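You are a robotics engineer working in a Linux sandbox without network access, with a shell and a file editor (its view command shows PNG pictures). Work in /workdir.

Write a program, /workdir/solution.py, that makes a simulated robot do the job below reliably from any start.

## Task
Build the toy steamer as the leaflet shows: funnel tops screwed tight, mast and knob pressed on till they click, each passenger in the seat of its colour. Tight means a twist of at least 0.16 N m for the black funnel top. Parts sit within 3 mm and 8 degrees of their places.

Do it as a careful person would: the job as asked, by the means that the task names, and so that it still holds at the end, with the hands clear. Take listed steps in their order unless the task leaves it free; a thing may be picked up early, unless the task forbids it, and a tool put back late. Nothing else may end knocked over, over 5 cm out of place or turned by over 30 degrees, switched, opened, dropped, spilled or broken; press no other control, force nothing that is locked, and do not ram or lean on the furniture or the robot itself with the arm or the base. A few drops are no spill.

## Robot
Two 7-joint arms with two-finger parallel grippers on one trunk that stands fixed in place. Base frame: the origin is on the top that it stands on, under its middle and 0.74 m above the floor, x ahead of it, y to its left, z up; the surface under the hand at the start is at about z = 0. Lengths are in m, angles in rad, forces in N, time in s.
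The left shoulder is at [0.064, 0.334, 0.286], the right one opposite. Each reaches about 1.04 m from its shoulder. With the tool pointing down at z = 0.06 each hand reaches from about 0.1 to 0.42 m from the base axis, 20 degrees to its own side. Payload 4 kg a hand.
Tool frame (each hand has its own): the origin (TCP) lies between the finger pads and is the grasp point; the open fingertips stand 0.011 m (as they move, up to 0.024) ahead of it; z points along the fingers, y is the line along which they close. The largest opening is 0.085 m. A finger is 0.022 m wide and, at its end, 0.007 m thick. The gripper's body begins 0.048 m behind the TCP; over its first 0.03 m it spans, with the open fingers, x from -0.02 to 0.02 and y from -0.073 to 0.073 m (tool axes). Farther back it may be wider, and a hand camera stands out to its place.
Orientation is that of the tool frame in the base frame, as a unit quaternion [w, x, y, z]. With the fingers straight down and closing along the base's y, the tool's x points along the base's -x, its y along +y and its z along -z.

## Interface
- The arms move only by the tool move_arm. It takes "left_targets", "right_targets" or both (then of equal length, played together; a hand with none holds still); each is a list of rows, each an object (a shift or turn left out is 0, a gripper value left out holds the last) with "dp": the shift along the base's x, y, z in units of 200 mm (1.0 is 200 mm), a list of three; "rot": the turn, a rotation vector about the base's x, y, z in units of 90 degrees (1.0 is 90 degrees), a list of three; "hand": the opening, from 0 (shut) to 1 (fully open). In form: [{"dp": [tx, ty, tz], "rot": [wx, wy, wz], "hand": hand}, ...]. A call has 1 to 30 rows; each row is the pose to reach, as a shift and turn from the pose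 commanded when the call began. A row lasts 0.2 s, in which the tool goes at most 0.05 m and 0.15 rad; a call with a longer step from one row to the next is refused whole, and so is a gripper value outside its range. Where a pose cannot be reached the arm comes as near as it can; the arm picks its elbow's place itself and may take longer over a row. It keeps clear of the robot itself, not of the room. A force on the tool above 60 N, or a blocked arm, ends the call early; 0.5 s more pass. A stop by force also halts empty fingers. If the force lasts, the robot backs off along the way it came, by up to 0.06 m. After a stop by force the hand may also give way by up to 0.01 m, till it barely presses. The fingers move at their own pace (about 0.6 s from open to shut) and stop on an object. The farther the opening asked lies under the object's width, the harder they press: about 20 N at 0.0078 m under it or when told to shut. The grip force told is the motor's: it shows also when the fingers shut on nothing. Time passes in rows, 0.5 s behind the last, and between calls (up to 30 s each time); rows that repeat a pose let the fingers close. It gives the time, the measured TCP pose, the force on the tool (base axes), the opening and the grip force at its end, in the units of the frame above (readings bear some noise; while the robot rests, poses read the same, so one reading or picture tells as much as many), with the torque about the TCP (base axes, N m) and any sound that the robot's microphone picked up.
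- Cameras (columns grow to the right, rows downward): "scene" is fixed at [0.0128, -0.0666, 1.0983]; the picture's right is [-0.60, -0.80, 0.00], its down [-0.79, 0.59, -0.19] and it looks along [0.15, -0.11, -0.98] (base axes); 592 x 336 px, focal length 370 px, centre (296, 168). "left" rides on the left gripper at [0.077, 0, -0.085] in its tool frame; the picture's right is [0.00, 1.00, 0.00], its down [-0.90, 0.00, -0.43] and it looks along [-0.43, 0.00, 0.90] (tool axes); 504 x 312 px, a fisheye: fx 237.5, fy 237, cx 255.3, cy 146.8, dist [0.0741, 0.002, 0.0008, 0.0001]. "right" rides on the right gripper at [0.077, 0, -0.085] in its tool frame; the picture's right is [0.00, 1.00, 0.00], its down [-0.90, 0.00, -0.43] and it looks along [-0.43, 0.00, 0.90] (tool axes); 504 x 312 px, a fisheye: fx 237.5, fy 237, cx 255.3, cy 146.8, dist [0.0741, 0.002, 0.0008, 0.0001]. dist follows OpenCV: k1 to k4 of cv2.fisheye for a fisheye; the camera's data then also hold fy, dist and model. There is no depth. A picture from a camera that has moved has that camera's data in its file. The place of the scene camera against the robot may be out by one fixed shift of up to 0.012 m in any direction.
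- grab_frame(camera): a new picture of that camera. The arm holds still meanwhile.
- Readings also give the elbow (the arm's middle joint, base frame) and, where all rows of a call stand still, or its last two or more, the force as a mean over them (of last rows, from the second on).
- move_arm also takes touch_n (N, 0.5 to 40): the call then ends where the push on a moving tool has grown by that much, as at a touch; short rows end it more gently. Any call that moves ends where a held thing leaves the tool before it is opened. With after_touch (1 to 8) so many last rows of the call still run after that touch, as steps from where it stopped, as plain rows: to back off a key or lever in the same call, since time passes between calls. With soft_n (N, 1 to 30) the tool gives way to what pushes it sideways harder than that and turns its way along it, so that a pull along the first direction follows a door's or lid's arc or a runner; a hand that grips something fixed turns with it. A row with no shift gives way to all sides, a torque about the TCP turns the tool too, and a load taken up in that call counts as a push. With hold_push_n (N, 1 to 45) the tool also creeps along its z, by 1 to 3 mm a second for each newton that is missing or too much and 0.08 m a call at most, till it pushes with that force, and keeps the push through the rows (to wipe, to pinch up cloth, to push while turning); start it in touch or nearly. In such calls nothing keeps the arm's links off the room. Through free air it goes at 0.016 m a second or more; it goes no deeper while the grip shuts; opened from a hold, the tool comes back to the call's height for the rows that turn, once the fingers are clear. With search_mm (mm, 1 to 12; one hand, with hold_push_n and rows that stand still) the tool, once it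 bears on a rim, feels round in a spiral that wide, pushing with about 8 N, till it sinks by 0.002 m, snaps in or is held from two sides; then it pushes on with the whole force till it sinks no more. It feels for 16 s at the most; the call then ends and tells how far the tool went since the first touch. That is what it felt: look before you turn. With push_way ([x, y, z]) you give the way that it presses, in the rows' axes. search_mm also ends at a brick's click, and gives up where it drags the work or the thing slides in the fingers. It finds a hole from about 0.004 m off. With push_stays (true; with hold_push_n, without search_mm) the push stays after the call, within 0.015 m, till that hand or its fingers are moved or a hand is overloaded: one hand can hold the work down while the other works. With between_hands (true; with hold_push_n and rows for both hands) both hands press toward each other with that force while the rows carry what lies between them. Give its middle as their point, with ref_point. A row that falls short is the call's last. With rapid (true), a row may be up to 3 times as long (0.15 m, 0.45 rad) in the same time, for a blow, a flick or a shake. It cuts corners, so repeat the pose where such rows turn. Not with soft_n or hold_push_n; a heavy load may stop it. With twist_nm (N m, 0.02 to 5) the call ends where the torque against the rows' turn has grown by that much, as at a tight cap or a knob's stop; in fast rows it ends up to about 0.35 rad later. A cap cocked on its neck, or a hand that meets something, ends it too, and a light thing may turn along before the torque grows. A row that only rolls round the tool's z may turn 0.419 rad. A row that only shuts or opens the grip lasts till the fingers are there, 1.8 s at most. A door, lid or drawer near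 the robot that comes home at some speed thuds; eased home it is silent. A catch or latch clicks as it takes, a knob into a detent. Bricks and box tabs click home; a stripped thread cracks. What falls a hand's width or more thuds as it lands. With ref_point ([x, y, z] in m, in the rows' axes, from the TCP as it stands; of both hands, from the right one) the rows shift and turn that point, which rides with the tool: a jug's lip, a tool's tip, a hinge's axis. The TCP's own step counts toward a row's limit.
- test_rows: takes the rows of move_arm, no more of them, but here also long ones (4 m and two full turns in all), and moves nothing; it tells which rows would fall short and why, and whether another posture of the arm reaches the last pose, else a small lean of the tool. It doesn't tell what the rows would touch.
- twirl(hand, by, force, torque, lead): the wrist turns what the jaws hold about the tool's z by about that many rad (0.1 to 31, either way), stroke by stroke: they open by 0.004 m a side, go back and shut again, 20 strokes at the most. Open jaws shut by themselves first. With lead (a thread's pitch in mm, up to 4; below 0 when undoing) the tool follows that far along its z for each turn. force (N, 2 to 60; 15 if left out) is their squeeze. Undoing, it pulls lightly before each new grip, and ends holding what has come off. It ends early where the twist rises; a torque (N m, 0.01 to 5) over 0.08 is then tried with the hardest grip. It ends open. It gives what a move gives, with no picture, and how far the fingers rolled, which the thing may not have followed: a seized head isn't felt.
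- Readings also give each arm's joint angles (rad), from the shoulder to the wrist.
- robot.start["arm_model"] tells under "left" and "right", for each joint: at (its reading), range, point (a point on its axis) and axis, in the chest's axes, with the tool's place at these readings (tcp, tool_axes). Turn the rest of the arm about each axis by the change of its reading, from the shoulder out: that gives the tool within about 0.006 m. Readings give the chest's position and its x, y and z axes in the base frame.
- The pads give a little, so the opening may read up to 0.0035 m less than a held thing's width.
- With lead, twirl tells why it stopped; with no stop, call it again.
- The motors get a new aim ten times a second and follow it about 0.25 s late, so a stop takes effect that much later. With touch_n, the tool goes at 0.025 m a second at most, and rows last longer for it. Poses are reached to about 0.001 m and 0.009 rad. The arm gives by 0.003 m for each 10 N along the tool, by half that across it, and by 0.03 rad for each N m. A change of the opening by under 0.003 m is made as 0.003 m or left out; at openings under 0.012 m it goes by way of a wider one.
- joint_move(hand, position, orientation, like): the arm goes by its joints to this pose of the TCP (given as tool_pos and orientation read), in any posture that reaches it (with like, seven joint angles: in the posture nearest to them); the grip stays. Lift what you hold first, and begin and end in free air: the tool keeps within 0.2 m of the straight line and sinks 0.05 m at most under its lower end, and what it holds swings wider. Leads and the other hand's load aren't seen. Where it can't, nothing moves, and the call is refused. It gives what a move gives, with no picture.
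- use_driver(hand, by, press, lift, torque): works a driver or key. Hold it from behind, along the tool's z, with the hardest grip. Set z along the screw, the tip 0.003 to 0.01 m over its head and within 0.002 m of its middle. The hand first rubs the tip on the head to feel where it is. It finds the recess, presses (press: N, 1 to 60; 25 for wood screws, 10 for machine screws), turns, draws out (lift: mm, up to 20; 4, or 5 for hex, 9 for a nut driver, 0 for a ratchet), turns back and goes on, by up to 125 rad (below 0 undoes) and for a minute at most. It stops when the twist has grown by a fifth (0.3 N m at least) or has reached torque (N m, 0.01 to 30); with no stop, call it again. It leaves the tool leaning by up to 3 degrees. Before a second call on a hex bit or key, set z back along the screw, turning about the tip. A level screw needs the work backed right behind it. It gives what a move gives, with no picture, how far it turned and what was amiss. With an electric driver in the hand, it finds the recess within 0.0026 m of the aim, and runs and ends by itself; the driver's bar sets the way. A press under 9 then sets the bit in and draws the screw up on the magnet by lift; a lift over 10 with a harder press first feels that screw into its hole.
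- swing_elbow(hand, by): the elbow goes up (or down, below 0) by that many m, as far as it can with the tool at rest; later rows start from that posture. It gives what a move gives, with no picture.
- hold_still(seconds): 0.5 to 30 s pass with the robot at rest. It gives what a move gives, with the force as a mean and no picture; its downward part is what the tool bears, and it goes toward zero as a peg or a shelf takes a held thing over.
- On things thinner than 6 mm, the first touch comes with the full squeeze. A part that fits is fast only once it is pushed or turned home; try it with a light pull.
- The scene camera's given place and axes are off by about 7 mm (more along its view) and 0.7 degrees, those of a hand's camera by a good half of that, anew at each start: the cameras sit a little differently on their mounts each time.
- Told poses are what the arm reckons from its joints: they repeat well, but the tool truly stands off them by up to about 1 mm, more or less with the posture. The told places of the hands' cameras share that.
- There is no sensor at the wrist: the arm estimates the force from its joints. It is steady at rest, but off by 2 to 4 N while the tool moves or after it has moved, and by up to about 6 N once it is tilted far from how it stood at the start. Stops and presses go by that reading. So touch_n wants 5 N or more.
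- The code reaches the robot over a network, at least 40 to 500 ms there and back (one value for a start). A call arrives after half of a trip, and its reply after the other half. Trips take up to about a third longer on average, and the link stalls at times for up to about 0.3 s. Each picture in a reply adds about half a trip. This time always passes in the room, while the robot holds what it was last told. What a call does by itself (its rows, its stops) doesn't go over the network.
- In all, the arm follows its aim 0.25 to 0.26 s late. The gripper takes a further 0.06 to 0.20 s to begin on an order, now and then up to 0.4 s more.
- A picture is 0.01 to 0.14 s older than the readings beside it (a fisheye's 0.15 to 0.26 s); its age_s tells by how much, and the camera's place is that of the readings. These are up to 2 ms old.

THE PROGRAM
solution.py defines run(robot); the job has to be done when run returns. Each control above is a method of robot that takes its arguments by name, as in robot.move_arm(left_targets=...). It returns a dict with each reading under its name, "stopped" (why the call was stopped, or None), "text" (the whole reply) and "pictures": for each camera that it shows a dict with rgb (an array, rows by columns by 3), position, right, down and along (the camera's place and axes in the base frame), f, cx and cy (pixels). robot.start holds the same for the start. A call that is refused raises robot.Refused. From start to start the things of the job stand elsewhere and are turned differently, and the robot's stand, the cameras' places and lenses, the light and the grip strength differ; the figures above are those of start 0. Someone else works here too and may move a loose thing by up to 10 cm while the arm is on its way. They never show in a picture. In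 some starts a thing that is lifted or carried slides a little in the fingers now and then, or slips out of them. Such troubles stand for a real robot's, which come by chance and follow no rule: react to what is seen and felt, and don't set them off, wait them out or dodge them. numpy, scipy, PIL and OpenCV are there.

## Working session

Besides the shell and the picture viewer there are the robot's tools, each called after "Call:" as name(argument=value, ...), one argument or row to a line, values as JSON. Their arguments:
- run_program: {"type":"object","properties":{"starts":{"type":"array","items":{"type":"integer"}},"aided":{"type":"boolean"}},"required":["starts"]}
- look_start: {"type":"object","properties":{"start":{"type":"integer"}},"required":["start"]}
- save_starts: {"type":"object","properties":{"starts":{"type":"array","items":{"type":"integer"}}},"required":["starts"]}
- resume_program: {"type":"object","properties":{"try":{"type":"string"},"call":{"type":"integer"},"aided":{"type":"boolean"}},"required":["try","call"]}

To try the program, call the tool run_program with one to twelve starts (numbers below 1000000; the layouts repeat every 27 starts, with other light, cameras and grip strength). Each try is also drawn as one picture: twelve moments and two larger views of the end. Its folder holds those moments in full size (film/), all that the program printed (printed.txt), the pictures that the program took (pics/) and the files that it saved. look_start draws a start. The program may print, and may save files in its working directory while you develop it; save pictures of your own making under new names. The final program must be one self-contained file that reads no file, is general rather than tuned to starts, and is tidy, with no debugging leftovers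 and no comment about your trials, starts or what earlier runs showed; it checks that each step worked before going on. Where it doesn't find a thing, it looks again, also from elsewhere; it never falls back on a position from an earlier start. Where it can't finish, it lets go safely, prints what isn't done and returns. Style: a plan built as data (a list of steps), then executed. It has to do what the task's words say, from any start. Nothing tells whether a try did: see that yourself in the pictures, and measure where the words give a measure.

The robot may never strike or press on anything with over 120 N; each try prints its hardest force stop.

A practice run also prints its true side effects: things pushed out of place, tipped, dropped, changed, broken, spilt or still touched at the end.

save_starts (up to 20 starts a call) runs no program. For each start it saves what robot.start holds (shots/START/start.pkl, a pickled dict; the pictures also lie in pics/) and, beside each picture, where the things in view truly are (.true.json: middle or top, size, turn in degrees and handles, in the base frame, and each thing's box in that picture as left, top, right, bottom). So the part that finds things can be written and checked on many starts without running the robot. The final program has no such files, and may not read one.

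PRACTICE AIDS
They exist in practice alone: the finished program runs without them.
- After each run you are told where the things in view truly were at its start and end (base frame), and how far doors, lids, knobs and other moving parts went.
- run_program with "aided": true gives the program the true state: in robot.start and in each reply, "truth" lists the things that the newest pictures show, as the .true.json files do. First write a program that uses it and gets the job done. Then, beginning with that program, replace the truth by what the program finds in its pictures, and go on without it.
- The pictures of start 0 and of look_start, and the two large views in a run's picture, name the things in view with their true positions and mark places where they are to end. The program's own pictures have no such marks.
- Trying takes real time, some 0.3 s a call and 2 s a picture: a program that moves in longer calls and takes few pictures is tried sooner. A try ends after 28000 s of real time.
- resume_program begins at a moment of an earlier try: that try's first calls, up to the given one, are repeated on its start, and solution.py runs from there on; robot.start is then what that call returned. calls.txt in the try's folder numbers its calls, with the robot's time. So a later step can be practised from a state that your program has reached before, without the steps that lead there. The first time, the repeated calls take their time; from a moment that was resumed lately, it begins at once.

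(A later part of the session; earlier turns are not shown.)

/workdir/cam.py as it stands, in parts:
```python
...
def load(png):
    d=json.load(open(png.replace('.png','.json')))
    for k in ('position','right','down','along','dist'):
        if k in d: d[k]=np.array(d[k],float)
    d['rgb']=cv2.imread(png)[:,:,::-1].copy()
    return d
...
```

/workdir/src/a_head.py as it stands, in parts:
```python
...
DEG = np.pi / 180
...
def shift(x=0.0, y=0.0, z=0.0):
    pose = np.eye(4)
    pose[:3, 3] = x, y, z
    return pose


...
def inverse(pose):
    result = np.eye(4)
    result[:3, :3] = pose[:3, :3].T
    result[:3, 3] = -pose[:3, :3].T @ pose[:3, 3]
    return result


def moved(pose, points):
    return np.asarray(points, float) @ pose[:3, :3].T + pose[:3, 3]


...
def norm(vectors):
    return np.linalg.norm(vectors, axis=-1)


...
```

Call:
run_program(
  starts=[25,1,3,8,14,20],
  aided=true,
)

```text
start 25: the program ran to its end; ended at 432 s after 220 calls; force stops 0; side effects: ts deck is still touched; picture: runs/015_start25/film.png
truly, at the start (base frame, m): toy steamer hull middle [0.3, -0.15, 0.069], turned -90.0 degrees; orange lifeboat middle [0.292, 0.207, 0.013], turned -90.0 degrees; orange lifeboat middle [0.292, 0.124, 0.013], turned -90.0 degrees; white saloon block middle [0.455, 0.195, 0.02], turned -90.0 degrees; blue upper deck middle [0.37, 0.195, 0.017], turned -90.0 degrees; tall wheelhouse middle [0.452, -0.423, 0.032], turned -90.0 degrees; low yellow cabin middle [0.292, 0.277, 0.019], turned -90.0 degrees; red funnel middle [0.225, 0.267, 0.022], turned -90.0 degrees; white funnel band middle [0.378, -0.423, 0.011], turned -90.0 degrees; red funnel middle [0.225, 0.195, 0.022], turned -90.0 degrees; white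 funnel band middle [0.304, -0.423, 0.011], turned -90.0 degrees; green lookout basket middle [0.378, -0.567, 0.013], turned -90.0 degrees; green peg passenger middle [0.304, -0.567, 0.03], turned -90.0 degrees; yellow peg passenger middle [0.23, -0.423, 0.03], turned -90.0 degrees; purple peg passenger middle [0.23, -0.495, 0.03], turned -90.0 degrees; blue peg passenger middle [0.23, -0.567, 0.03], turned -90.0 degrees
truly, at the end (base frame, m): toy steamer hull middle [0.3, -0.15, 0.069], turned -90.0 degrees; orange lifeboat middle [0.256, -0.132, 0.048], turned -90.0 degrees; orange lifeboat middle [0.344, -0.133, 0.048], turned -90.0 degrees; white saloon block middle [0.3, -0.133, 0.055], turned -90.0 degrees; blue upper deck middle [0.29, -0.602, 0.276], turned 130.0 degrees; tall wheelhouse middle [0.452, -0.423, 0.032], turned -90.0 degrees; low yellow cabin middle [0.292, 0.277, 0.019], turned -90.0 degrees; red funnel middle [0.225, 0.267, 0.022], turned -90.0 degrees; white funnel band middle [0.378, -0.423, 0.011], turned -90.0 degrees; red funnel middle [0.225, 0.195, 0.022], turned -90.0 degrees; white funnel band middle [0.304, -0.423, 0.011], turned -90.0 degrees; green lookout basket middle [0.378, -0.567, 0.013], turned -90.0 degrees; green peg passenger middle [0.304, -0.567, 0.03], turned -90.0 degrees; yellow peg passenger middle [0.23, -0.423, 0.03], turned -90.0 degrees; purple peg passenger middle [0.23, -0.495, 0.03], turned -90.0 degrees; blue peg passenger middle [0.23, -0.567, 0.03], turned -90.0 degrees
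Trouble: the upper deck did not go on.
Trouble: the hull has been moved.
Trouble: there is no free spot for the upper deck.
Trouble: there is no free spot for the upper deck.
Trouble: there is no free spot for the upper deck.
Trouble: there is no free spot for the upper deck.
Trouble: there is no free spot for the upper deck.
Not mounted: upper deck, cabin, wheelhouse, funnel, funnel, funnel band, funnel band, funnel top, funnel top, lifebuoy, mast, basket, knob, blue passenger, purple passenger, yellow passenger, green passenger
221 calls, 511 s, cpu 46 s

start 1: the program ran to its end; ended at 374 s after 198 calls; force stops 0; side effects: ts deck is still touched; picture: runs/015_start1/film.png
truly, at the start (base frame, m): toy steamer hull middle [0.313, -0.164, 0.069], turned -93.0 degrees; orange lifeboat middle [0.292, 0.207, 0.013], turned -90.0 degrees; orange lifeboat middle [0.292, 0.124, 0.013], turned -90.0 degrees; white saloon block middle [0.455, 0.195, 0.02], turned -90.0 degrees; blue upper deck middle [0.37, 0.195, 0.017], turned -90.0 degrees; tall wheelhouse middle [0.452, -0.423, 0.032], turned -90.0 degrees; low yellow cabin middle [0.292, 0.277, 0.019], turned -90.0 degrees; red funnel middle [0.128, 0.247, 0.017], turned -127.0 degrees; white funnel band middle [0.378, -0.423, 0.011], turned -90.0 degrees; red funnel middle [0.225, 0.195, 0.022], turned -90.0 degrees; white funnel band middle [0.304, -0.423, 0.011], turned -90.0 degrees; green lookout basket middle [0.378, -0.567, 0.013], turned -90.0 degrees; green peg passenger middle [0.304, -0.567, 0.03], turned -90.0 degrees; yellow peg passenger middle [0.23, -0.423, 0.03], turned -90.0 degrees; purple peg passenger middle [0.23, -0.495, 0.03], turned -90.0 degrees; blue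 peg passenger middle [0.23, -0.567, 0.03], turned -90.0 degrees
truly, at the end (base frame, m): toy steamer hull middle [0.313, -0.164, 0.069], turned -93.0 degrees; orange lifeboat middle [0.27, -0.144, 0.048], turned -93.0 degrees; orange lifeboat middle [0.358, -0.149, 0.048], turned -93.0 degrees; white saloon block middle [0.314, -0.147, 0.055], turned -93.0 degrees; blue upper deck middle [0.314, -0.146, 0.206], turned -93.0 degrees; tall wheelhouse middle [0.452, -0.423, 0.032], turned -90.0 degrees; low yellow cabin middle [0.292, 0.277, 0.019], turned -90.0 degrees; red funnel middle [0.128, 0.247, 0.017], turned -127.0 degrees; white funnel band middle [0.378, -0.423, 0.011], turned -90.0 degrees; red funnel middle [0.225, 0.195, 0.022], turned -90.0 degrees; white funnel band middle [0.304, -0.423, 0.011], turned -90.0 degrees; green lookout basket middle [0.378, -0.567, 0.013], turned -90.0 degrees; green peg passenger middle [0.304, -0.567, 0.03], turned -90.0 degrees; yellow peg passenger middle [0.23, -0.423, 0.03], turned -90.0 degrees; purple peg passenger middle [0.23, -0.495, 0.03], turned -90.0 degrees; blue peg passenger middle [0.23, -0.567, 0.03], turned -90.0 degrees
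Trouble: the saloon or a thing beside it has been moved.
Trouble: the upper deck did not go on.
Trouble: there is no free spot for the upper deck.
Trouble: there is no free spot for the upper deck.
Trouble: there is no free spot for the upper deck.
Trouble: there is no free spot for the upper deck.
Trouble: there is no free spot for the upper deck.
Trouble: there is no free spot for the upper deck.
Trouble: the left arm refused to go there (it found no way there; nothing moved).
Trouble: there is no free spot for the upper deck.
Trouble: there is no free spot for the upper deck.
Trouble: there is no free spot for the upper deck.
Trouble: there is no free spot for the upper deck.
Trouble: there is no free spot for the upper deck.
Trouble: there is no free spot for the upper deck.
Not mounted: upper deck, cabin, wheelhouse, funnel, funnel, funnel band, funnel band, funnel top, funnel top, lifebuoy, mast, basket, knob, blue passenger, purple passenger, yellow passenger, green passenger
199 calls, 457 s, cpu 47 s

start 3: the program ran to its end; ended at 545 s after 248 calls; force stops 0; side effects: ts deck is still touched; picture: runs/015_start3/film.png
truly, at the start (base frame, m): toy steamer hull middle [0.3, -0.2, 0.069], turned -90.0 degrees; orange lifeboat middle [0.292, 0.157, 0.013], turned -90.0 degrees; orange lifeboat middle [0.292, 0.074, 0.013], turned -90.0 degrees; white saloon block middle [0.455, 0.145, 0.02], turned -90.0 degrees; blue upper deck middle [0.37, 0.145, 0.017], turned -90.0 degrees; tall wheelhouse middle [0.452, -0.473, 0.032], turned -90.0 degrees; low yellow cabin middle [0.292, 0.227, 0.019], turned -90.0 degrees; red funnel middle [0.099, 0.221, 0.017], turned -153.0 degrees; white funnel band middle [0.378, -0.473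, 0.011], turned -90.0 degrees; red funnel middle [0.225, 0.145, 0.022], turned -90.0 degrees; white funnel band middle [0.304, -0.473, 0.011], turned -90.0 degrees; green lookout basket middle [0.378, -0.617, 0.013], turned -90.0 degrees; green peg passenger middle [0.304, -0.617, 0.03], turned -90.0 degrees; yellow peg passenger middle [0.23, -0.473, 0.03], turned -90.0 degrees; purple peg passenger middle [0.23, -0.545, 0.03], turned -90.0 degrees; blue peg passenger middle [0.23, -0.617, 0.03], turned -90.0 degrees
truly, at the end (base frame, m): toy steamer hull middle [0.3, -0.2, 0.069], turned -90.0 degrees; orange lifeboat middle [0.256, -0.181, 0.048], turned -90.0 degrees; orange lifeboat middle [0.344, -0.182, 0.048], turned -90.0 degrees; white saloon block middle [0.299, -0.182, 0.055], turned -90.0 degrees; blue upper deck middle [0.29, 0.599, 0.286], turned 50.0 degrees; tall wheelhouse middle [0.452, -0.473, 0.032], turned -90.0 degrees; low yellow cabin middle [0.292, 0.227, 0.019], turned -90.0 degrees; red funnel middle [0.099, 0.221, 0.017], turned -153.0 degrees; white funnel band middle [0.378, -0.473, 0.011], turned -90.0 degrees; red funnel middle [0.225, 0.145, 0.022], turned -90.0 degrees; white funnel band middle [0.304, -0.473, 0.011], turned -90.0 degrees; green lookout basket middle [0.378, -0.617, 0.013], turned -90.0 degrees; green peg passenger middle [0.304, -0.617, 0.03], turned -90.0 degrees; yellow peg passenger middle [0.23, -0.473, 0.03], turned -90.0 degrees; purple peg passenger middle [0.23, -0.545, 0.03], turned -90.0 degrees; blue peg passenger middle [0.23, -0.617, 0.03], turned -90.0 degrees
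Trouble: the saloon slipped out of the fingers.
Trouble: the left arm did not get there (out of reach).
Trouble: the saloon slipped out of the fingers.
Trouble: the upper deck did not go on.
Trouble: there is no free spot for the upper deck.
Trouble: there is no free spot for the upper deck.
Trouble: there is no free spot for the upper deck.
Trouble: there is no free spot for the upper deck.
Trouble: there is no free spot for the upper deck.
Trouble: there is no free spot for the upper deck.
Not mounted: upper deck, cabin, wheelhouse, funnel, funnel, funnel band, funnel band, funnel top, funnel top, lifebuoy, mast, basket, knob, blue passenger, purple passenger, yellow passenger, green passenger
249 calls, 597 s, cpu 53 s

start 8: the program ran to its end; ended at 477 s after 212 calls; force stops 0; side effects: ts deck is still touched; picture: runs/015_start8/film.png
truly, at the start (base frame, m): toy steamer hull middle [0.306, -0.165, 0.069], turned -88.0 degrees; orange lifeboat middle [0.292, 0.207, 0.013], turned -90.0 degrees; orange lifeboat middle [0.292, 0.124, 0.013], turned -90.0 degrees; white saloon block middle [0.455, 0.195, 0.02], turned -90.0 degrees; blue upper deck middle [0.37, 0.195, 0.017], turned -90.0 degrees; tall wheelhouse middle [0.452, -0.423, 0.032], turned -90.0 degrees; low yellow cabin middle [0.292, 0.277, 0.019], turned -90.0 degrees; red funnel middle [0.199, 0.265, 0.022], turned -7.0 degrees; white funnel band middle [0.378, -0.423, 0.011], turned -90.0 degrees; red funnel middle [0.072, 0.225, 0.017], turned -118.0 degrees; white funnel band middle [0.304, -0.423, 0.011], turned -90.0 degrees; green lookout basket middle [0.378, -0.567, 0.013], turned -90.0 degrees; green peg passenger middle [0.304, -0.567, 0.03],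 turned -90.0 degrees; yellow peg passenger middle [0.23, -0.423, 0.03], turned -90.0 degrees; purple peg passenger middle [0.23, -0.495, 0.03], turned -90.0 degrees; blue peg passenger middle [0.23, -0.567, 0.03], turned -90.0 degrees
truly, at the end (base frame, m): toy steamer hull middle [0.306, -0.165, 0.069], turned -88.0 degrees; orange lifeboat middle [0.262, -0.149, 0.048], turned -88.0 degrees; orange lifeboat middle [0.35, -0.146, 0.048], turned -89.0 degrees; white saloon block middle [0.307, -0.148, 0.055], turned -88.0 degrees; blue upper deck middle [0.288, 0.599, 0.285], turned 50.0 degrees; tall wheelhouse middle [0.452, -0.423, 0.032], turned -90.0 degrees; low yellow cabin middle [0.292, 0.277, 0.019], turned -90.0 degrees; red funnel middle [0.199, 0.265, 0.022], turned -7.0 degrees; white funnel band middle [0.378, -0.423, 0.011], turned -90.0 degrees; red funnel middle [0.072, 0.225, 0.017], turned -118.0 degrees; white funnel band middle [0.304, -0.423, 0.011], turned -90.0 degrees; green lookout basket middle [0.378, -0.567, 0.013], turned -90.0 degrees; green peg passenger middle [0.304, -0.567, 0.03], turned -90.0 degrees; yellow peg passenger middle [0.23, -0.423, 0.03], turned -90.0 degrees; purple peg passenger middle [0.23, -0.495, 0.03], turned -90.0 degrees; blue peg passenger middle [0.23, -0.567, 0.03], turned -90.0 degrees
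Trouble: the lifeboat or a thing beside it has been moved.
Trouble: the upper deck did not go on.
Trouble: there is no free spot for the upper deck.
Trouble: there is no free spot for the upper deck.
Trouble: there is no free spot for the upper deck.
Trouble: there is no free spot for the upper deck.
Trouble: there is no free spot for the upper deck.
Trouble: there is no free spot for the upper deck.
Not mounted: upper deck, cabin, wheelhouse, funnel, funnel, funnel band, funnel band, funnel top, funnel top, lifebuoy, mast, basket, knob, blue passenger, purple passenger, yellow passenger, green passenger
213 calls, 545 s, cpu 48 s

start 14: the program ran to its end; ended at 550 s after 260 calls; force stops 0; side effects: ts deck is still touched; picture: runs/015_start14/film.png
truly, at the start (base frame, m): toy steamer hull middle [0.3, -0.15, 0.069], turned -90.0 degrees; orange lifeboat middle [0.292, 0.207, 0.013], turned -90.0 degrees; orange lifeboat middle [0.292, 0.124, 0.013], turned -90.0 degrees; white saloon block middle [0.455, 0.195, 0.02], turned -90.0 degrees; blue upper deck middle [0.37, 0.195, 0.017], turned -90.0 degrees; tall wheelhouse middle [0.452, -0.423, 0.032], turned -90.0 degrees; low yellow cabin middle [0.292, 0.277, 0.019], turned -90.0 degrees; red funnel middle [0.2, 0.29, 0.022], turned -34.0 degrees; white funnel band middle [0.378, -0.423, 0.011], turned -90.0 degrees; red funnel middle [0.225, 0.195, 0.022], turned -90.0 degrees; white funnel band middle [0.304, -0.423, 0.011], turned -90.0 degrees; green lookout basket middle [0.378, -0.567, 0.013], turned -90.0 degrees; green peg passenger middle [0.304, -0.567, 0.03], turned -90.0 degrees; yellow peg passenger middle [0.23, -0.423, 0.03], turned -90.0 degrees; purple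 peg passenger middle [0.23, -0.495, 0.03], turned -90.0 degrees; blue peg passenger middle [0.23, -0.567, 0.03], turned -90.0 degrees
truly, at the end (base frame, m): toy steamer hull middle [0.3, -0.15, 0.069], turned -90.0 degrees; orange lifeboat middle [0.256, -0.133, 0.048], turned -90.0 degrees; orange lifeboat middle [0.343, -0.133, 0.048], turned -90.0 degrees; white saloon block middle [0.299, -0.132, 0.055], turned -90.0 degrees; blue upper deck middle [0.292, -0.602, 0.275], turned 130.0 degrees; tall wheelhouse middle [0.452, -0.423, 0.032], turned -90.0 degrees; low yellow cabin middle [0.292, 0.277, 0.019], turned -90.0 degrees; red funnel middle [0.2, 0.29, 0.022], turned -34.0 degrees; white funnel band middle [0.378, -0.423, 0.011], turned -90.0 degrees; red funnel middle [0.225, 0.195, 0.022], turned -90.0 degrees; white funnel band middle [0.304, -0.423, 0.011], turned -90.0 degrees; green lookout basket middle [0.378, -0.567, 0.013], turned -90.0 degrees; green peg passenger middle [0.304, -0.567, 0.03], turned -90.0 degrees; yellow peg passenger middle [0.23, -0.423, 0.03], turned -90.0 degrees; purple peg passenger middle [0.23, -0.495, 0.03], turned -90.0 degrees; blue peg passenger middle [0.23, -0.567, 0.03], turned -90.0 degrees
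Trouble: the saloon slipped out of the fingers.
Trouble: the upper deck did not go on.
Trouble: the hull has been moved.
Trouble: there is no free spot for the upper deck.
Trouble: there is no free spot for the upper deck.
Trouble: there is no free spot for the upper deck.
Trouble: there is no free spot for the upper deck.
Trouble: there is no free spot for the upper deck.
Not mounted: upper deck, cabin, wheelhouse, funnel, funnel, funnel band, funnel band, funnel top, funnel top, lifebuoy, mast, basket, knob, blue passenger, purple passenger, yellow passenger, green passenger
261 calls, 631 s, cpu 55 s

start 20: the program ran to its end; ended at 436 s after 212 calls; force stops 0; side effects: ts deck is still touched; picture: runs/015_start20/film.png
truly, at the start (base frame, m): toy steamer hull middle [0.3, -0.15, 0.069], turned -90.0 degrees; orange lifeboat middle [0.292, 0.207, 0.013], turned -90.0 degrees; orange lifeboat middle [0.292, 0.124, 0.013], turned -90.0 degrees; white saloon block middle [0.455, 0.195, 0.02], turned -90.0 degrees; blue upper deck middle [0.37, 0.195, 0.017], turned -90.0 degrees; tall wheelhouse middle [0.452, -0.423, 0.032], turned -90.0 degrees; low yellow cabin middle [0.292, 0.277, 0.019], turned -90.0 degrees; red funnel middle [0.071, 0.22, 0.017], turned -157.0 degrees; white funnel band middle [0.378, -0.423, 0.011], turned -90.0 degrees; red funnel middle [0.225, 0.195, 0.022], turned -90.0 degrees; white funnel band middle [0.304, -0.423, 0.011], turned -90.0 degrees; green lookout basket middle [0.378, -0.567, 0.013], turned -90.0 degrees; green peg passenger middle [0.304, -0.567, 0.03], turned -90.0 degrees; yellow peg passenger middle [0.23, -0.423, 0.03], turned -90.0 degrees; purple peg passenger middle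 [0.23, -0.495, 0.03], turned -90.0 degrees; blue peg passenger middle [0.23, -0.567, 0.03], turned -90.0 degrees
truly, at the end (base frame, m): toy steamer hull middle [0.3, -0.15, 0.069], turned -90.0 degrees; orange lifeboat middle [0.256, -0.132, 0.048], turned -90.0 degrees; orange lifeboat middle [0.344, -0.132, 0.048], turned -90.0 degrees; white saloon block middle [0.3, -0.132, 0.055], turned -90.0 degrees; blue upper deck middle [0.289, 0.599, 0.285], turned -130.0 degrees; tall wheelhouse middle [0.452, -0.423, 0.032], turned -90.0 degrees; low yellow cabin middle [0.292, 0.277, 0.019], turned -90.0 degrees; red funnel middle [0.071, 0.22, 0.017], turned -157.0 degrees; white funnel band middle [0.378, -0.423, 0.011], turned -90.0 degrees; red funnel middle [0.225, 0.195, 0.022], turned -90.0 degrees; white funnel band middle [0.304, -0.423, 0.011], turned -90.0 degrees; green lookout basket middle [0.378, -0.567, 0.013], turned -90.0 degrees; green peg passenger middle [0.304, -0.567, 0.03], turned -90.0 degrees; yellow peg passenger middle [0.23, -0.423, 0.03], turned -90.0 degrees; purple peg passenger middle [0.23, -0.495, 0.03], turned -90.0 degrees; blue peg passenger middle [0.23, -0.567, 0.03], turned -90.0 degrees
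Trouble: the upper deck did not go on.
Trouble: there is no free spot for the upper deck.
Trouble: there is no free spot for the upper deck.
Trouble: there is no free spot for the upper deck.
Trouble: there is no free spot for the upper deck.
Trouble: there is no free spot for the upper deck.
Trouble: there is no free spot for the upper deck.
Not mounted: upper deck, cabin, wheelhouse, funnel, funnel, funnel band, funnel band, funnel top, funnel top, lifebuoy, mast, basket, knob, blue passenger, purple passenger, yellow passenger, green passenger
213 calls, 519 s, cpu 48 s
```

```bash
cd /workdir && for s in 20 8; do echo "--- $s"; sed -n '/===== saloon/,$p' runs/015_start$s/dbg.txt | grep -v " cross \| seen " | cut -c1-150 | head -62; done
```

```text
--- 20
 135 ===== saloon (-18, 0)
 135 grip left [452.58 193.92  45.12] yaw -90.23 lean -0.00 open 78.00 cost 2.97
 135 grip left [ 298.5  -132.49   79.65] yaw -90.04 lean -0.00 open 78.00 cost 2.97
 141 look saloon [1.84 0.13 0.  ] [1.00 e0.98 c0.91]
 145 look saloon [-0.37  0.22  0.  ] [1.00 e0.89 c0.92]
 148 shut 53.90 [-0.02  0.    0.05]
 149 gripped [-0.1  -0.58 -0.15] [1.00 e0.87 c0.88]
 153 hull [ 0.45 -0.    0.  ] 0.13 [0.31 e1.00 c0.91]
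 153 in hand [-0.23 -0.13 -1.23] [ 0.    0.07 -0.04] [1.00 e0.99 c0.88]
 153 in hand [-0.27 -0.13 -1.28] [-0.    0.11 -0.04] [1.00 e0.99 c0.87]
 153 line up [ 0.55 -0.34  1.3 ] [-0.07 -0.    0.17] [-0.73 -0.    0.19]
 157 hull [-0.14  0.03  0.  ] 0.03 [0.29 e0.98 c0.93]
 157 in hand [-0.05 -0.   -0.02] [-0.    0.02 -0.03] [1.00 e0.98 c0.88]
 157 in hand [-0.06 -0.   -0.03] [-0.    0.03 -0.03] [1.00 e0.98 c0.88]
 157 line up [-0.06  0.2   0.14] [-0.02 -0.    0.06] [-0.18 -0.26 -0.01]
 159 lowered -2.50 [ 0.17 -0.06  1.35]
 163 hull [-0.23  0.09  0.  ] -0.13 [0.60 e0.81 c0.70]
 163 standing [ 0.22 -0.08 -0.65] [0.74 e1.00 c1.00]
 163 ===== upper deck (-18, 0)
 163 grip left [369.76 189.8   31.32] yaw 89.76 lean -20.00 open 82.00 cost 3.22
 163 grip left [ 298.57 -136.74   88.34] yaw 89.99 lean -20.00 open 82.00 cost 3.22
 169 look upper deck [0.01 1.13 0.  ] [1.00 e1.00 c0.99]
 173 look upper deck [0.35 0.22 0.  ] [1.00 e0.99 c0.97]
 176 shut 58.00 [0.02 0.4  0.35]
 177 gripped [-0.52 -0.55 -0.09] [1.00 e0.76 c0.94]
 182 hull [0.94 0.05 0.  ] 0.18 [0.16 e1.00 c1.00]
 182 in hand [ 0.03 -0.15 -1.58] [0.   0.   0.01] [1.00 e0.85 c0.94]
 182 in hand [ 0.05 -0.14 -1.57] [-0.    0.08 -0.  ] [1.00 e0.86 c0.94]
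 182 line up [0.88 0.14 1.87] [0.   0.   0.17] [-0.21 -0.01  0.45]
 186 hull [-0.    0.09  0.  ] -0.10 [0.26 e0.96 c0.95]
 186 in hand [ 0.07 -0.07 -0.09] [-0.    0.06 -0.12] [1.00 e0.83 c0.94]
 186 in hand [ 0.22 -0.06 -0.15] [ 0.    0.46 -0.13] [1.00 e0.83 c0.94]
 186 line up [-0.34  0.02 -0.72] [0.06 0.   0.02] [-0.09 -0.25 -0.22]
 188   >> move_arm None stopped in row 19 (left hand): the force on the tool changed by as much as was asked; the commanded pose now l
 188 lowered 8.20 [ 0.35  0.13 -0.  ]
 191 hull [ 0.31 -0.09  0.  ] -0.04 [0.36 e0.84 c0.74]
 191 in hand [ 0.05  0.07 -0.31] [-0.   -0.   -0.03] [0.80 e0.86 c1.00]
 191 in hand [-0.    0.11 -0.15] [ 0.   -0.29  0.05] [0.80 e0.87 c1.00]
 191 line up [ 0.37 -0.47  0.52] [-0.   -0.   -0.01] [ 0.35  0.23 -0.9 ]
 193   >> move_arm None stopped in row 4 (left hand): the force on the tool changed by as much as was asked; the commanded pose now li
 193 lowered 7.48 [ 0.18  0.5  -0.  ]
 196 hull [-0.15 -0.21  0.  ] -0.00 [0.37 e0.83 c0.75]
 196 in hand [0.02 0.02 0.04] [ 0.   -0.01  0.01] [0.81 e0.87 c1.00]
 196 in hand [-0.08  0.05  0.1 ] [-0.   -0.53  0.1 ] [0.81 e0.87 c1.00]
 196 line up [-0.1   0.08  0.08] [-0.01 -0.   -0.01] [ 0.08  0.4  -0.3 ]
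 198   >> move_arm None stopped in row 4 (left hand): the force on the tool changed by as much as was asked; the commanded pose now li
 198 lowered 7.49 [ 0.18  0.12 -0.  ]
 201 hull [0.17 0.48 0.  ] 0.17 [0.37 e0.84 c0.74]
 201 in hand [ 0.02 -0.02 -0.03] [ 0.   -0.01  0.02] [0.80 e0.86 c1.00]
 201 in hand [-0.08  0.02  0.04] [ 0.   -0.54  0.11] [0.80 e0.87 c1.00]
 201 line up [ 0.08 -0.17  0.12] [-0.01 -0.    0.15] [ 0.18  0.22 -0.2 ]
 203   >> move_arm None stopped in row 4 (left hand): the force on the tool changed by as much as was asked; the commanded pose now li
 203 lowered 7.07 [-0.1  0.4 -0. ]
 206 hull [-0.12 -0.63  0.  ] -0.10 [0.37 e0.80 c0.71]
 206 in hand [0.01 0.01 0.03] [-0.   -0.01 -0.01] [0.81 e0.87 c1.00]
 206 in hand [-0.06  0.04  0.16] [ 0.   -0.28  0.06] [0.81 e0.86 c1.00]
 206 line up [0.18 0.18 0.04] [-0.01 -0.   -0.09] [0.6 0.5 0.3]
 208   >> move_arm None stopped in row 4 (left hand): the force on the tool changed by as much as was asked; the commanded pose now li
 208 lowered 7.13 [ 0.41  0.21 -0.  ]
 210 TROUBLE the upper deck did not go on
 211 TROUBLE there is no free spot for the upper deck
 211 TROUBLE there is no free spot for the upper deck
--- 8
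 134 ===== saloon (-18, 0)
 134 grip left [454.17 194.83  45.36] yaw -90.17 lean -0.00 open 78.00 cost 2.97
 134 grip left [ 306.65 -147.2    79.65] yaw -88.46 lean -0.00 open 78.00 cost 2.97
 140 look saloon [1.23 0.55 0.  ] [1.00 e0.97 c0.92]
 144 look saloon [-0.29  0.22  0.  ] [1.00 e0.87 c0.94]
 147 shut 53.90 [-0.19  0.05 -0.1 ]
 148 gripped [ 0.2  -0.4  -0.14] [1.00 e0.78 c0.93]
 152 hull [-0.41  0.38  0.  ] 0.27 [0.30 e0.95 c0.81]
 152 in hand [-0.23 -0.2  -1.25] [ 0.    0.11 -0.15] [1.00 e0.99 c0.88]
 152 in hand [-0.28 -0.2  -1.3 ] [ 0.    0.18 -0.16] [1.00 e0.99 c0.88]
 152 line up [-0.12  0.16  1.43] [-0.11 -0.    0.42] [ 0.42 -0.   -0.03]
 156 hull [0.07 0.05 0.  ] -0.21 [0.28 e0.93 c0.89]
 156 in hand [-0.03 -0.   -0.04] [-0.    0.03 -0.02] [1.00 e0.96 c0.88]
 156 in hand [-0.03 -0.   -0.05] [ 0.    0.05 -0.01] [1.00 e0.96 c0.88]
 156 line up [ 0.46 -0.16  0.15] [-0.03 -0.   -0.19] [ 0.04 -0.06  0.34]
 158 lowered -2.50 [ 0.38 -0.2   1.79]
 162 hull [ 0.11 -0.17  0.  ] -0.25 [0.60 e0.76 c0.65]
 162 standing [ 0.39 -0.05 -0.52] [0.73 e0.99 c1.00]
 162 ===== upper deck (-18, 0)
 162 grip left [370.94 199.88  31.84] yaw -90.51 lean -20.00 open 82.00 cost 3.27
 162 grip left [ 306.37 -142.57   88.34] yaw -88.64 lean -20.00 open 82.00 cost 3.27
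 168 look upper deck [-0.61 -0.73  0.  ] [1.00 e1.00 c1.00]
 172 look upper deck [-0.38  0.57  0.  ] [1.00 e0.98 c0.98]
 175 shut 58.00 [0.03 0.07 0.27]
 176 gripped [-0.22 -0.63 -0.1 ] [1.00 e0.85 c0.94]
 182 hull [0.45 0.04 0.  ] 0.13 [0.16 e1.00 c1.00]
 182 in hand [ 0.1   0.07 -1.21] [ 0.    0.15 -0.01] [1.00 e0.93 c0.94]
 182 in hand [ 0.33  0.07 -1.4 ] [0.   0.75 0.04] [1.00 e0.96 c0.94]
 182 line up [0.31 0.38 1.06] [-0.15 -0.    0.14] [ 0.21  0.   -0.31]
 186 hull [-0.24  0.15  0.  ] -0.03 [0.18 e0.88 c0.97]
 186 in hand [ 0.12  0.1  -0.7 ] [0.   0.06 0.1 ] [1.00 e0.89 c0.94]
 186 in hand [ 0.3   0.11 -0.54] [0.   0.75 0.09] [1.00 e0.90 c0.96]
 186 line up [-0.46  0.1   0.9 ] [-0.06 -0.   -0.13] [-0.4   0.63  0.33]
 188   >> move_arm None stopped in row 19 (left hand): the force on the tool changed by as much as was asked; the commanded pose now l
 188 lowered 6.23 [ 0.16  0.43 -0.  ]
 191 hull [-0.24  0.06  0.  ] -0.05 [0.36 e0.85 c0.88]
 191 in hand [ 0.06 -0.12  0.17] [ 0.   -0.06 -0.07] [0.80 e0.94 c1.00]
 191 in hand [-0.02 -0.13  0.15] [ 0.   -0.18 -0.07] [0.80 e0.94 c1.00]
 191 line up [ 0.21  0.07 -0.48] [0.06 0.   0.02] [0.06 0.43 0.4 ]
 193   >> move_arm None stopped in row 4 (left hand): the force on the tool changed by as much as was asked; the commanded pose now li
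 193 lowered 6.72 [-0.05 -0.04 -0.  ]
 196 hull [0.05 0.27 0.  ] -0.02 [0.37 e0.82 c0.88]
 196 in hand [0.02 0.03 0.02] [ 0.   -0.03 -0.03] [0.81 e0.95 c1.00]
 196 in hand [-0.03  0.03  0.01] [ 0.   -0.1  -0.03] [0.81 e0.95 c1.00]
 196 line up [ 0.02  0.49 -0.11] [0.03 0.   0.02] [-0.05  0.36 -0.1 ]
 198   >> move_arm None stopped in row 4 (left hand): the force on the tool changed by as much as was asked; the commanded pose now li
 198 lowered 6.73 [-0.17 -0.23 -0.  ]
 201 hull [ 0.01 -0.04  0.  ] -0.04 [0.37 e0.80 c0.88]
 201 in hand [-0.  0. -0.] [-0.   -0.01 -0.01] [0.81 e0.94 c1.00]
 201 in hand [ 0.01 -0.    0.01] [-0.   -0.02 -0.  ] [0.81 e0.95 c1.00]
 201 line up [-0.07  0.05  0.1 ] [ 0.01  0.   -0.03] [-0.07  0.17  0.1 ]
 203   >> move_arm None stopped in row 4 (left hand): the force on the tool changed by as much as was asked; the commanded pose now li
 203 lowered 6.63 [ 0.   -0.78 -0.  ]
 206 hull [ 0.05 -0.04  0.  ] 0.01 [0.36 e0.82 c0.87]
 206 in hand [ 0.01 -0.02  0.02] [-0.   -0.    0.02] [0.80 e0.95 c1.00]
 206 in hand [-0.07 -0.02 -0.03] [-0.   -0.05  0.02] [0.80 e0.95 c1.00]
 206 line up [ 0.06 -0.12  0.18] [ 0.    0.   -0.01] [-0.1   0.02  0.2 ]
 208   >> move_arm None stopped in row 4 (left hand): the force on the tool changed by as much as was asked; the commanded pose now li
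 208 lowered 6.55 [ 0.24 -0.66 -0.  ]
 210 TROUBLE the upper deck did not go on
 211 TROUBLE there is no free spot for the upper deck
 211 TROUBLE there is no free spot for the upper deck
```

```bash
cd /workdir && sed -n '/===== saloon/,/===== upper/p' runs/015_start3/dbg.txt | cut -c1-170 | grep -v "in hand\| hull " | head -50; echo; sed -n '/===== saloon/,/===== upper/p' runs/015_start14/dbg.txt | cut -c1-170 | grep -v "in hand\| hull " | head -30; grep -B3 -A1 "REFUSED\|been moved" runs/015_start1/dbg.txt runs/015_start8/dbg.txt runs/015_start25/dbg.txt -h| cut -c1-200
```

```text
 124 ===== saloon (-18, 0)
 124 grip left [453.23 144.74  44.88] yaw -90.14 lean -0.00 open 78.00 cost 2.95
 124 grip left [ 298.91 -181.37   79.65] yaw -90.08 lean -0.00 open 78.00 cost 2.95
 125 cross left 0.20 [0.45 0.14 0.2 ]
 130 look saloon [0.79 0.34 0.  ] [1.00 e0.97 c0.88]
 134 look saloon [-0.08 -0.23  0.  ] [1.00 e0.99 c0.88]
 137 shut 53.90 [-0.31 -0.04 -0.26]
 138 gripped [-0.3  -0.31 -0.18] [1.00 e0.99 c0.88]
 139 cross left 0.08 [ 0.3  -0.18  0.23]
 140   >> joint_move None stopped (left hand): the held thing left the tool; the commanded pose is now the measured one
 140 TROUBLE the saloon slipped out of the fingers
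 141 TROUBLE the left arm did not get there (out of reach)
 142 hunt [ 0.3 -0.2  0. ] ['saloon']
 142 cross left 0.22 [0.29 0.6  0.3 ]
 143 cross right 0.26 [ 0.28 -0.2   0.26]
 146 cross right 0.22 [ 0.29 -0.22  0.22]
 149 seen saloon [416.87 -37.64   0.55] 1.00 [1.00 e0.93 c0.97] True
 149 grip left [416.87 -37.64  40.2 ] yaw -88.95 lean -0.00 open 78.00 cost 2.92
 149 grip left [ 298.91 -181.37   79.65] yaw -90.08 lean -0.00 open 78.00 cost 2.92
 149 cross right 0.22 [ 0.29 -0.6   0.3 ]
 150 cross left 0.13 [ 0.42 -0.04  0.13]
 154 look saloon [-0.2   0.56  0.  ] [1.00 e0.96 c0.88]
 158 look saloon [-0.01 -0.22  0.  ] [1.00 e0.92 c0.88]
 161 shut 53.90 [-0.04  0.16 -0.04]
 162 gripped [-0.06 -0.29 -0.17] [1.00 e0.97 c0.88]
 163   >> move_arm None stopped in row 4 (left hand): the held thing left the tool; the commanded pose is now the measured one
 163 TROUBLE the saloon slipped out of the fingers
 164 hunt [ 0.3 -0.2  0. ] ['saloon']
 164 cross left 0.22 [0.29 0.6  0.3 ]
 165 cross right 0.26 [ 0.28 -0.2   0.26]
 168 cross right 0.22 [ 0.29 -0.22  0.22]
 171 seen saloon [419.02 -38.79  -0.1 ] 1.00 [1.00 e0.95 c0.96] True
 171 grip left [419.02 -38.79  39.55] yaw -87.84 lean -0.00 open 78.00 cost 2.91
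 171 grip left [ 298.91 -181.37   79.65] yaw -90.08 lean -0.00 open 78.00 cost 2.91
 171 cross right 0.22 [ 0.29 -0.6   0.3 ]
 172 cross left 0.13 [ 0.42 -0.04  0.13]
 176 look saloon [0.18 0.53 0.  ] [1.00 e0.99 c0.88]
 180 look saloon [-0.33  0.04  0.  ] [1.00 e1.00 c0.88]
 183 shut 53.90 [ 0.17  0.22 -0.11]
 184 gripped [-0.01 -0.32 -0.06] [1.00 e1.00 c0.88]
 186 cross left 0.13 [ 0.3  -0.18  0.23]
 189 line up [ 0.31 -0.95  0.21] [-0.03 -0.    0.22] [-0.01 -0.07 -0.11]
 193 line up [-0.48  0.27 -0.11] [-0.03 -0.    0.15] [ 0.29  0.28 -0.42]
 195 lowered -2.50 [-0.13 -0.39  2.  ]
 199 standing [-0.45 -0.19 -0.53] [0.74 e0.99 c1.00]
 199 ===== upper deck (-18, 0)

 117 ===== saloon (-18, 0)
 117 grip left [454.01 195.35  44.39] yaw -90.29 lean -0.00 open 78.00 cost 2.97
 117 grip left [ 299.4  -131.74   79.65] yaw -90.14 lean -0.00 open 78.00 cost 2.97
 118 cross left 0.18 [0.45 0.2  0.18]
 123 look saloon [0.44 0.47 0.  ] [1.00 e0.99 c0.94]
 127 look saloon [0.12 0.11 0.  ] [1.00 e0.99 c0.90]
 130 shut 53.90 [-0.33 -0.01 -0.09]
 131 gripped [-0.19 -0.36 -0.05] [1.00 e0.99 c0.89]
 132   >> move_arm None stopped in row 4 (left hand): the held thing left the tool; the commanded pose is now the measured one
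 132 TROUBLE the saloon slipped out of the fingers
 133 hunt [ 0.3  -0.15  0.  ] ['saloon']
 133 cross left 0.22 [0.29 0.6  0.3 ]
 134 cross right 0.26 [ 0.29 -0.15  0.26]
 137 cross right 0.22 [ 0.29 -0.17  0.22]
 140 hunt [ 0.35 -0.28  0.  ] ['saloon']
 140 cross right 0.22 [ 0.34 -0.28  0.26]
 143 cross right 0.22 [ 0.34 -0.3   0.22]
 146 hunt [0.35 0.   0.  ] ['saloon']
 147 cross right 0.22 [ 0.29 -0.6   0.3 ]
 148 cross left 0.26 [0.34 0.   0.26]
 151 cross left 0.22 [0.34 0.02 0.22]
 154 seen saloon [453.13 194.05   5.39] 1.00 [1.00 e0.82 c1.00] True
 154 grip left [453.13 194.05  45.04] yaw -89.81 lean -0.00 open 78.00 cost 2.97
 154 grip left [ 299.4  -131.74   79.65] yaw -90.14 lean -0.00 open 78.00 cost 2.97
 154 cross left 0.13 [0.45 0.19 0.13]
 158 look saloon [-0.35  0.56  0.  ] [1.00 e0.99 c0.94]
 162 look saloon [-0.06  0.16  0.  ] [1.00 e0.98 c0.93]
 165 shut 53.90 [-0.05  0.08  0.21]
 166 gripped [ 0.08 -0.3  -0.15] [1.00 e0.90 c0.87]
 167 cross left 0.08 [ 0.3  -0.13  0.23]
 118 look saloon [-0.2  -0.72  0.  ] [1.00 e1.00 c0.88]
 122 follow saloon [-17.23  43.08   0.09] [0.94 e0.99 c0.74]
 122 look saloon [-17.23  43.08   0.09] [0.94 e0.99 c0.74]
 122 TROUBLE the saloon or a thing beside it has been moved
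 123 grip left [436.79 238.56  44.47] yaw -90.51 lean -0.00 open 78.00 cost 2.98
--
 197 TROUBLE there is no free spot for the upper deck
 197 TROUBLE there is no free spot for the upper deck
 197 cross left 0.22 [0.29 0.6  0.3 ]
 198 REFUSED joint_move it found no way there; nothing moved
 198 TROUBLE the left arm refused to go there (it found no way there; nothing moved)
--
 100 look lifeboat [-0.11 -0.41  0.  ] [1.00 e0.97 c0.96]
 104 follow lifeboat [-67.43  -7.13   0.  ] [1.00 e0.97 c0.95]
 104 look lifeboat [-67.43  -7.13  -0.  ] [1.00 e0.97 c0.95]
 104 TROUBLE the lifeboat or a thing beside it has been moved
 105 grip right [224.77 200.36  33.91] yaw 86.09 lean -0.00 open 43.00 cost 3.01
--
 213 hull [-0.54  0.01  0.  ] -0.04 [0.10 e1.00 c1.00]
 213 cross right 0.21 [ 0.29 -0.15  0.3 ]
 216 cross right 0.30 [ 0.3  -0.16  0.3 ]
 219 TROUBLE the hull has been moved
 219 TROUBLE there is no free spot for the upper deck
```

```bash
cd /workdir && cat > slides.py <<'E'
# usage: slides.py run...  : prints changes of the held part relative to the tool, and moves of loose things, from the truth
exec(open('dv3.py').read())
def tool(r,h):
    w,x,y,z=r[h+'_orientation'];T=shift(*r[h+'_tool_pos']);T[:3,:3]=Rotation.from_quat([x,y,z,w]).as_matrix();return T
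for run in sys.argv[1:]:
    log=pickle.load(open(f'/workdir/runs/{run}/log.pkl','rb'));prev={};print('--',run)
    for i,(n,a,r) in enumerate(log):
        if not isinstance(r,dict) or 'left_tool_pos' not in r: continue
        for h in ('left','right'):
            T=tool(r,h);cur=None
            if r[h+'_gripper_force']>5 and r[h+'_grip_width']>0.008:
                c=[x for x in r.get('truth',[]) if norm(np.array(x['centre'])-T[:3,3])<0.05 and 'hull' not in x['name']]
                if c:
                    x=min(c,key=lambda x:norm(np.array(x['centre'])-T[:3,3]));cur=(x['name'],moved(inverse(T),x['centre'])*1000,x['tilt'])
            p=prev.get(h)
            if p and cur and p[0]==cur[0] and (norm(p[1]-cur[1])>1.7 or abs(p[2]-cur[2])>1.5): print(i,n,h,cur[0],'slid',cur[1]-p[1],'tilt',p[2],cur[2],'lean',round(np.arcsin(-T[2,0])/DEG))
            if p and not cur and r[h+'_gripper_force']>5 or 'left the' in str(r.get('stopped')): print(i,n,h,'lost',p and p[0],T[:3,3]*1000,r[h+'_grip_width'],r.get('stopped'),r.get('heard'),[(x['centre'],x['tilt'],x['yaw']) for x in r.get('truth',[]) if p and x['name']==p[0]])
            prev[h]=cur
E
python slides.py 015_start{25,1,3,8,14,20} | cut -c1-260
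```

```text
-- 015_start25
165 move_arm left blue upper deck slid [-1.36  0.69  2.69] tilt 0 1 lean -20
214 joint_move right blue upper deck slid [-0.21  0.68  4.63] tilt 0 32 lean -10
220 joint_move right blue upper deck slid [-0.32  0.71  1.62] tilt 32 25 lean 0
-- 015_start1
-- 015_start3
140 joint_move left lost white saloon block [410.6 -59.5 155.3] 0.0012 stopped (left hand): the held thing left the tool; the commanded pose is now the measured one None [([0.418, -0.037, 0.015], 0, -89.0)]
140 joint_move right lost None [ 289.4 -599.8  300.5] 0.0853 stopped (left hand): the held thing left the tool; the commanded pose is now the measured one None []
163 move_arm left lost white saloon block [417.5 -37.2  69.8] 0.0341 stopped in row 4 (left hand): the held thing left the tool; the commanded pose is now the measured one None [([0.42, -0.038, 0.015], 0, -88.0)]
163 move_arm right lost None [ 289.7 -599.3  300.4] 0.0853 stopped in row 4 (left hand): the held thing left the tool; the commanded pose is now the measured one None []
248 joint_move left blue upper deck slid [ 0.3 -0.5 -0.5] tilt 0 20 lean 0
-- 015_start8
212 joint_move left blue upper deck slid [-0.15 -0.3  -0.73] tilt 0 20 lean 0
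-- 015_start14
132 move_arm left lost white saloon block [454.3 194.9  73.2] 0.0 stopped in row 4 (left hand): the held thing left the tool; the commanded pose is now the measured one None [([0.453, 0.194, 0.02], 0, -90.0)]
132 move_arm right lost None [ 290.4 -599.9  300.2] 0.0853 stopped in row 4 (left hand): the held thing left the tool; the commanded pose is now the measured one None []
201 move_arm left blue upper deck slid [-0.95  0.9   2.95] tilt 0 1 lean -20
254 joint_move right blue upper deck slid [-0.25  0.6  -0.34] tilt 0 30 lean -10
260 joint_move right blue upper deck slid [-0.09  0.16  7.34] tilt 30 26 lean 0
-- 015_start20
212 joint_move left blue upper deck slid [-0.33 -1.01 -0.21] tilt 0 20 lean 0
```

```bash
cd /workdir && python - <<'E'
import pickle,numpy as np
L=pickle.load(open('runs/015_start3/log.pkl','rb'))
for i in (139,140,141,142):
    n,a,r=L[i];print(i,n,str(a)[:150],r['left_tool_pos'],r['left_orientation'],r['left_joint angles'],r['text'][:300].replace('\n',' | '))
L=pickle.load(open('runs/015_start1/log.pkl','rb'))
for i in (197,198):
    n,a,r=L[i];print(i,n,str(a)[:350],r if isinstance(r,str) else (r['left_tool_pos'],r['left_orientation'],r['left_joint angles'],r['right_tool_pos']))
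E
```

```text
139 move_arm {'left_targets': [{'dp': [0.0, 0.0, 0.04999999999999999], 'rot': [0.0, 0.0, 0.0]}, {'dp': [0.0, 0.0, 0.09999999999999998], 'rot': [0.0, 0.0, 0.0]}, {' [0.4551, 0.1446, 0.0751] [0.001, -0.707, 0.708, -0.001] [0.438, 0.609, 0.002, 1.862, -0.002, 0.67, 1.138] t: 329.6 | left_tool_pos: [0.4551, 0.1446, 0.0751] | left_orientation: [0.001, -0.707, 0.708, -0.001] | left_ft_force: [-1.1, -0.6, -2.8] | left_wrist_torque: [0.12, -0.32, 0.1] | left_grip_width: 0.0539 | left_gripper_force: 24.7 | left_joint angles: [0.438, 0.609, 0.002, 1.862, -0.002, 0.67, 1.138] | left_elbow: 
140 joint_move {'hand': 'left', 'position': [0.3000747060584861, -0.18181619580361102, 0.22728723371753337], 'orientation': [0.0001059157656998066, -0.70629142322929 [0.4106, -0.0595, 0.1553] [0.0, -0.705, 0.709, -0.001] [0.824, 0.641, -0.019, 1.457, 0.014, 1.04, 0.73] t: 331.9 | left_tool_pos: [0.4106, -0.0595, 0.1553] | left_orientation: [0.0, -0.705, 0.709, -0.001] | left_ft_force: [0.3, 0.4, -0.3] | left_wrist_torque: [0.14, 0.03, 0.07] | left_grip_width: 0.0012 | left_gripper_force: 2.1 | left_joint angles: [0.824, 0.641, -0.019, 1.457, 0.014, 1.04, 0.73] | left_elbow: [0.23
141 move_arm {'left_targets': [{'dp': [0.0, 0.0, 0.08019971450403961], 'rot': [0.0, 0.0, 0.0]}, {'dp': [0.0, 0.0, 0.16039942900807921], 'rot': [0.0, 0.0, 0.0]}, {' [0.4129, -0.0556, 0.2181] [0.0, -0.707, 0.708, 0.0] [0.81, 0.576, -0.028, 1.358, 0.016, 1.208, 0.733] t: 333.7 | left_tool_pos: [0.4129, -0.0556, 0.2181] | left_orientation: [0.0, -0.707, 0.708, 0.0] | left_ft_force: [1.0, 0.6, -1.0] | left_wrist_torque: [0.26, 0.05, -0.02] | left_grip_width: 0.0 | left_gripper_force: 20.2 | left_joint angles: [0.81, 0.576, -0.028, 1.358, 0.016, 1.208, 0.733] | left_elbow: [0.2219,
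142 move_arm {'left_targets': [{'dp': [0.0, 0.0, 0.006798858016158482], 'rot': [0.0, 0.0, 0.0]}, {'dp': [0.0, 0.0, 0.006798858016158482], 'rot': [0.0, 0.0, 0.0]}]} [0.4128, -0.0557, 0.219] [0.0, -0.707, 0.708, 0.0] [0.81, 0.574, -0.028, 1.356, 0.016, 1.211, 0.733] t: 334.9 | left_tool_pos: [0.4128, -0.0557, 0.219] | left_orientation: [0.0, -0.707, 0.708, 0.0] | left_ft_force: [1.7, -0.4, -1.2] | left_wrist_torque: [0.43, 0.13, -0.01] | left_grip_width: 0.0 | left_gripper_force: 20.2 | left_joint angles: [0.81, 0.574, -0.028, 1.356, 0.016, 1.211, 0.733] | left_elbow: [0.2208,
197 move_arm {'left_targets': [{'dp': [0.0, 0.0, 0.07227010076761704], 'rot': [0.0, 0.0, 0.0]}, {'dp': [0.0, 0.0, 0.1445402015352341], 'rot': [0.0, 0.0, 0.0]}, {'dp': [0.0, 0.0, 0.21681030230285114], 'rot': [0.0, 0.0, 0.0]}, {'dp': [0.0, 0.0, 0.21681030230285114], 'rot': [0.0, 0.0, 0.0]}]} ([0.314, -0.1508, 0.2196], [-0.12, 0.712, 0.68, 0.124], [1.182, 0.885, 0.045, 0.819, 0.119, 1.752, -2.669], [0.2911, -0.6, 0.3002])
198 joint_move {'hand': 'left', 'position': [0.290842155295528, 0.5996355655332639, 0.29956497303509727], 'orientation': [5.549534652183773e-17, 0.9063077870366499, 0.42261826174069944, 2.5877905075098294e-17], 'like': [-0.8652281491096858, 0.13032303137453127, -0.0, 1.7433040676216078, -1.2829941594021574e-16, 1.267965554593654, -0.007436476887478616]} it found no way there; nothing moved
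```

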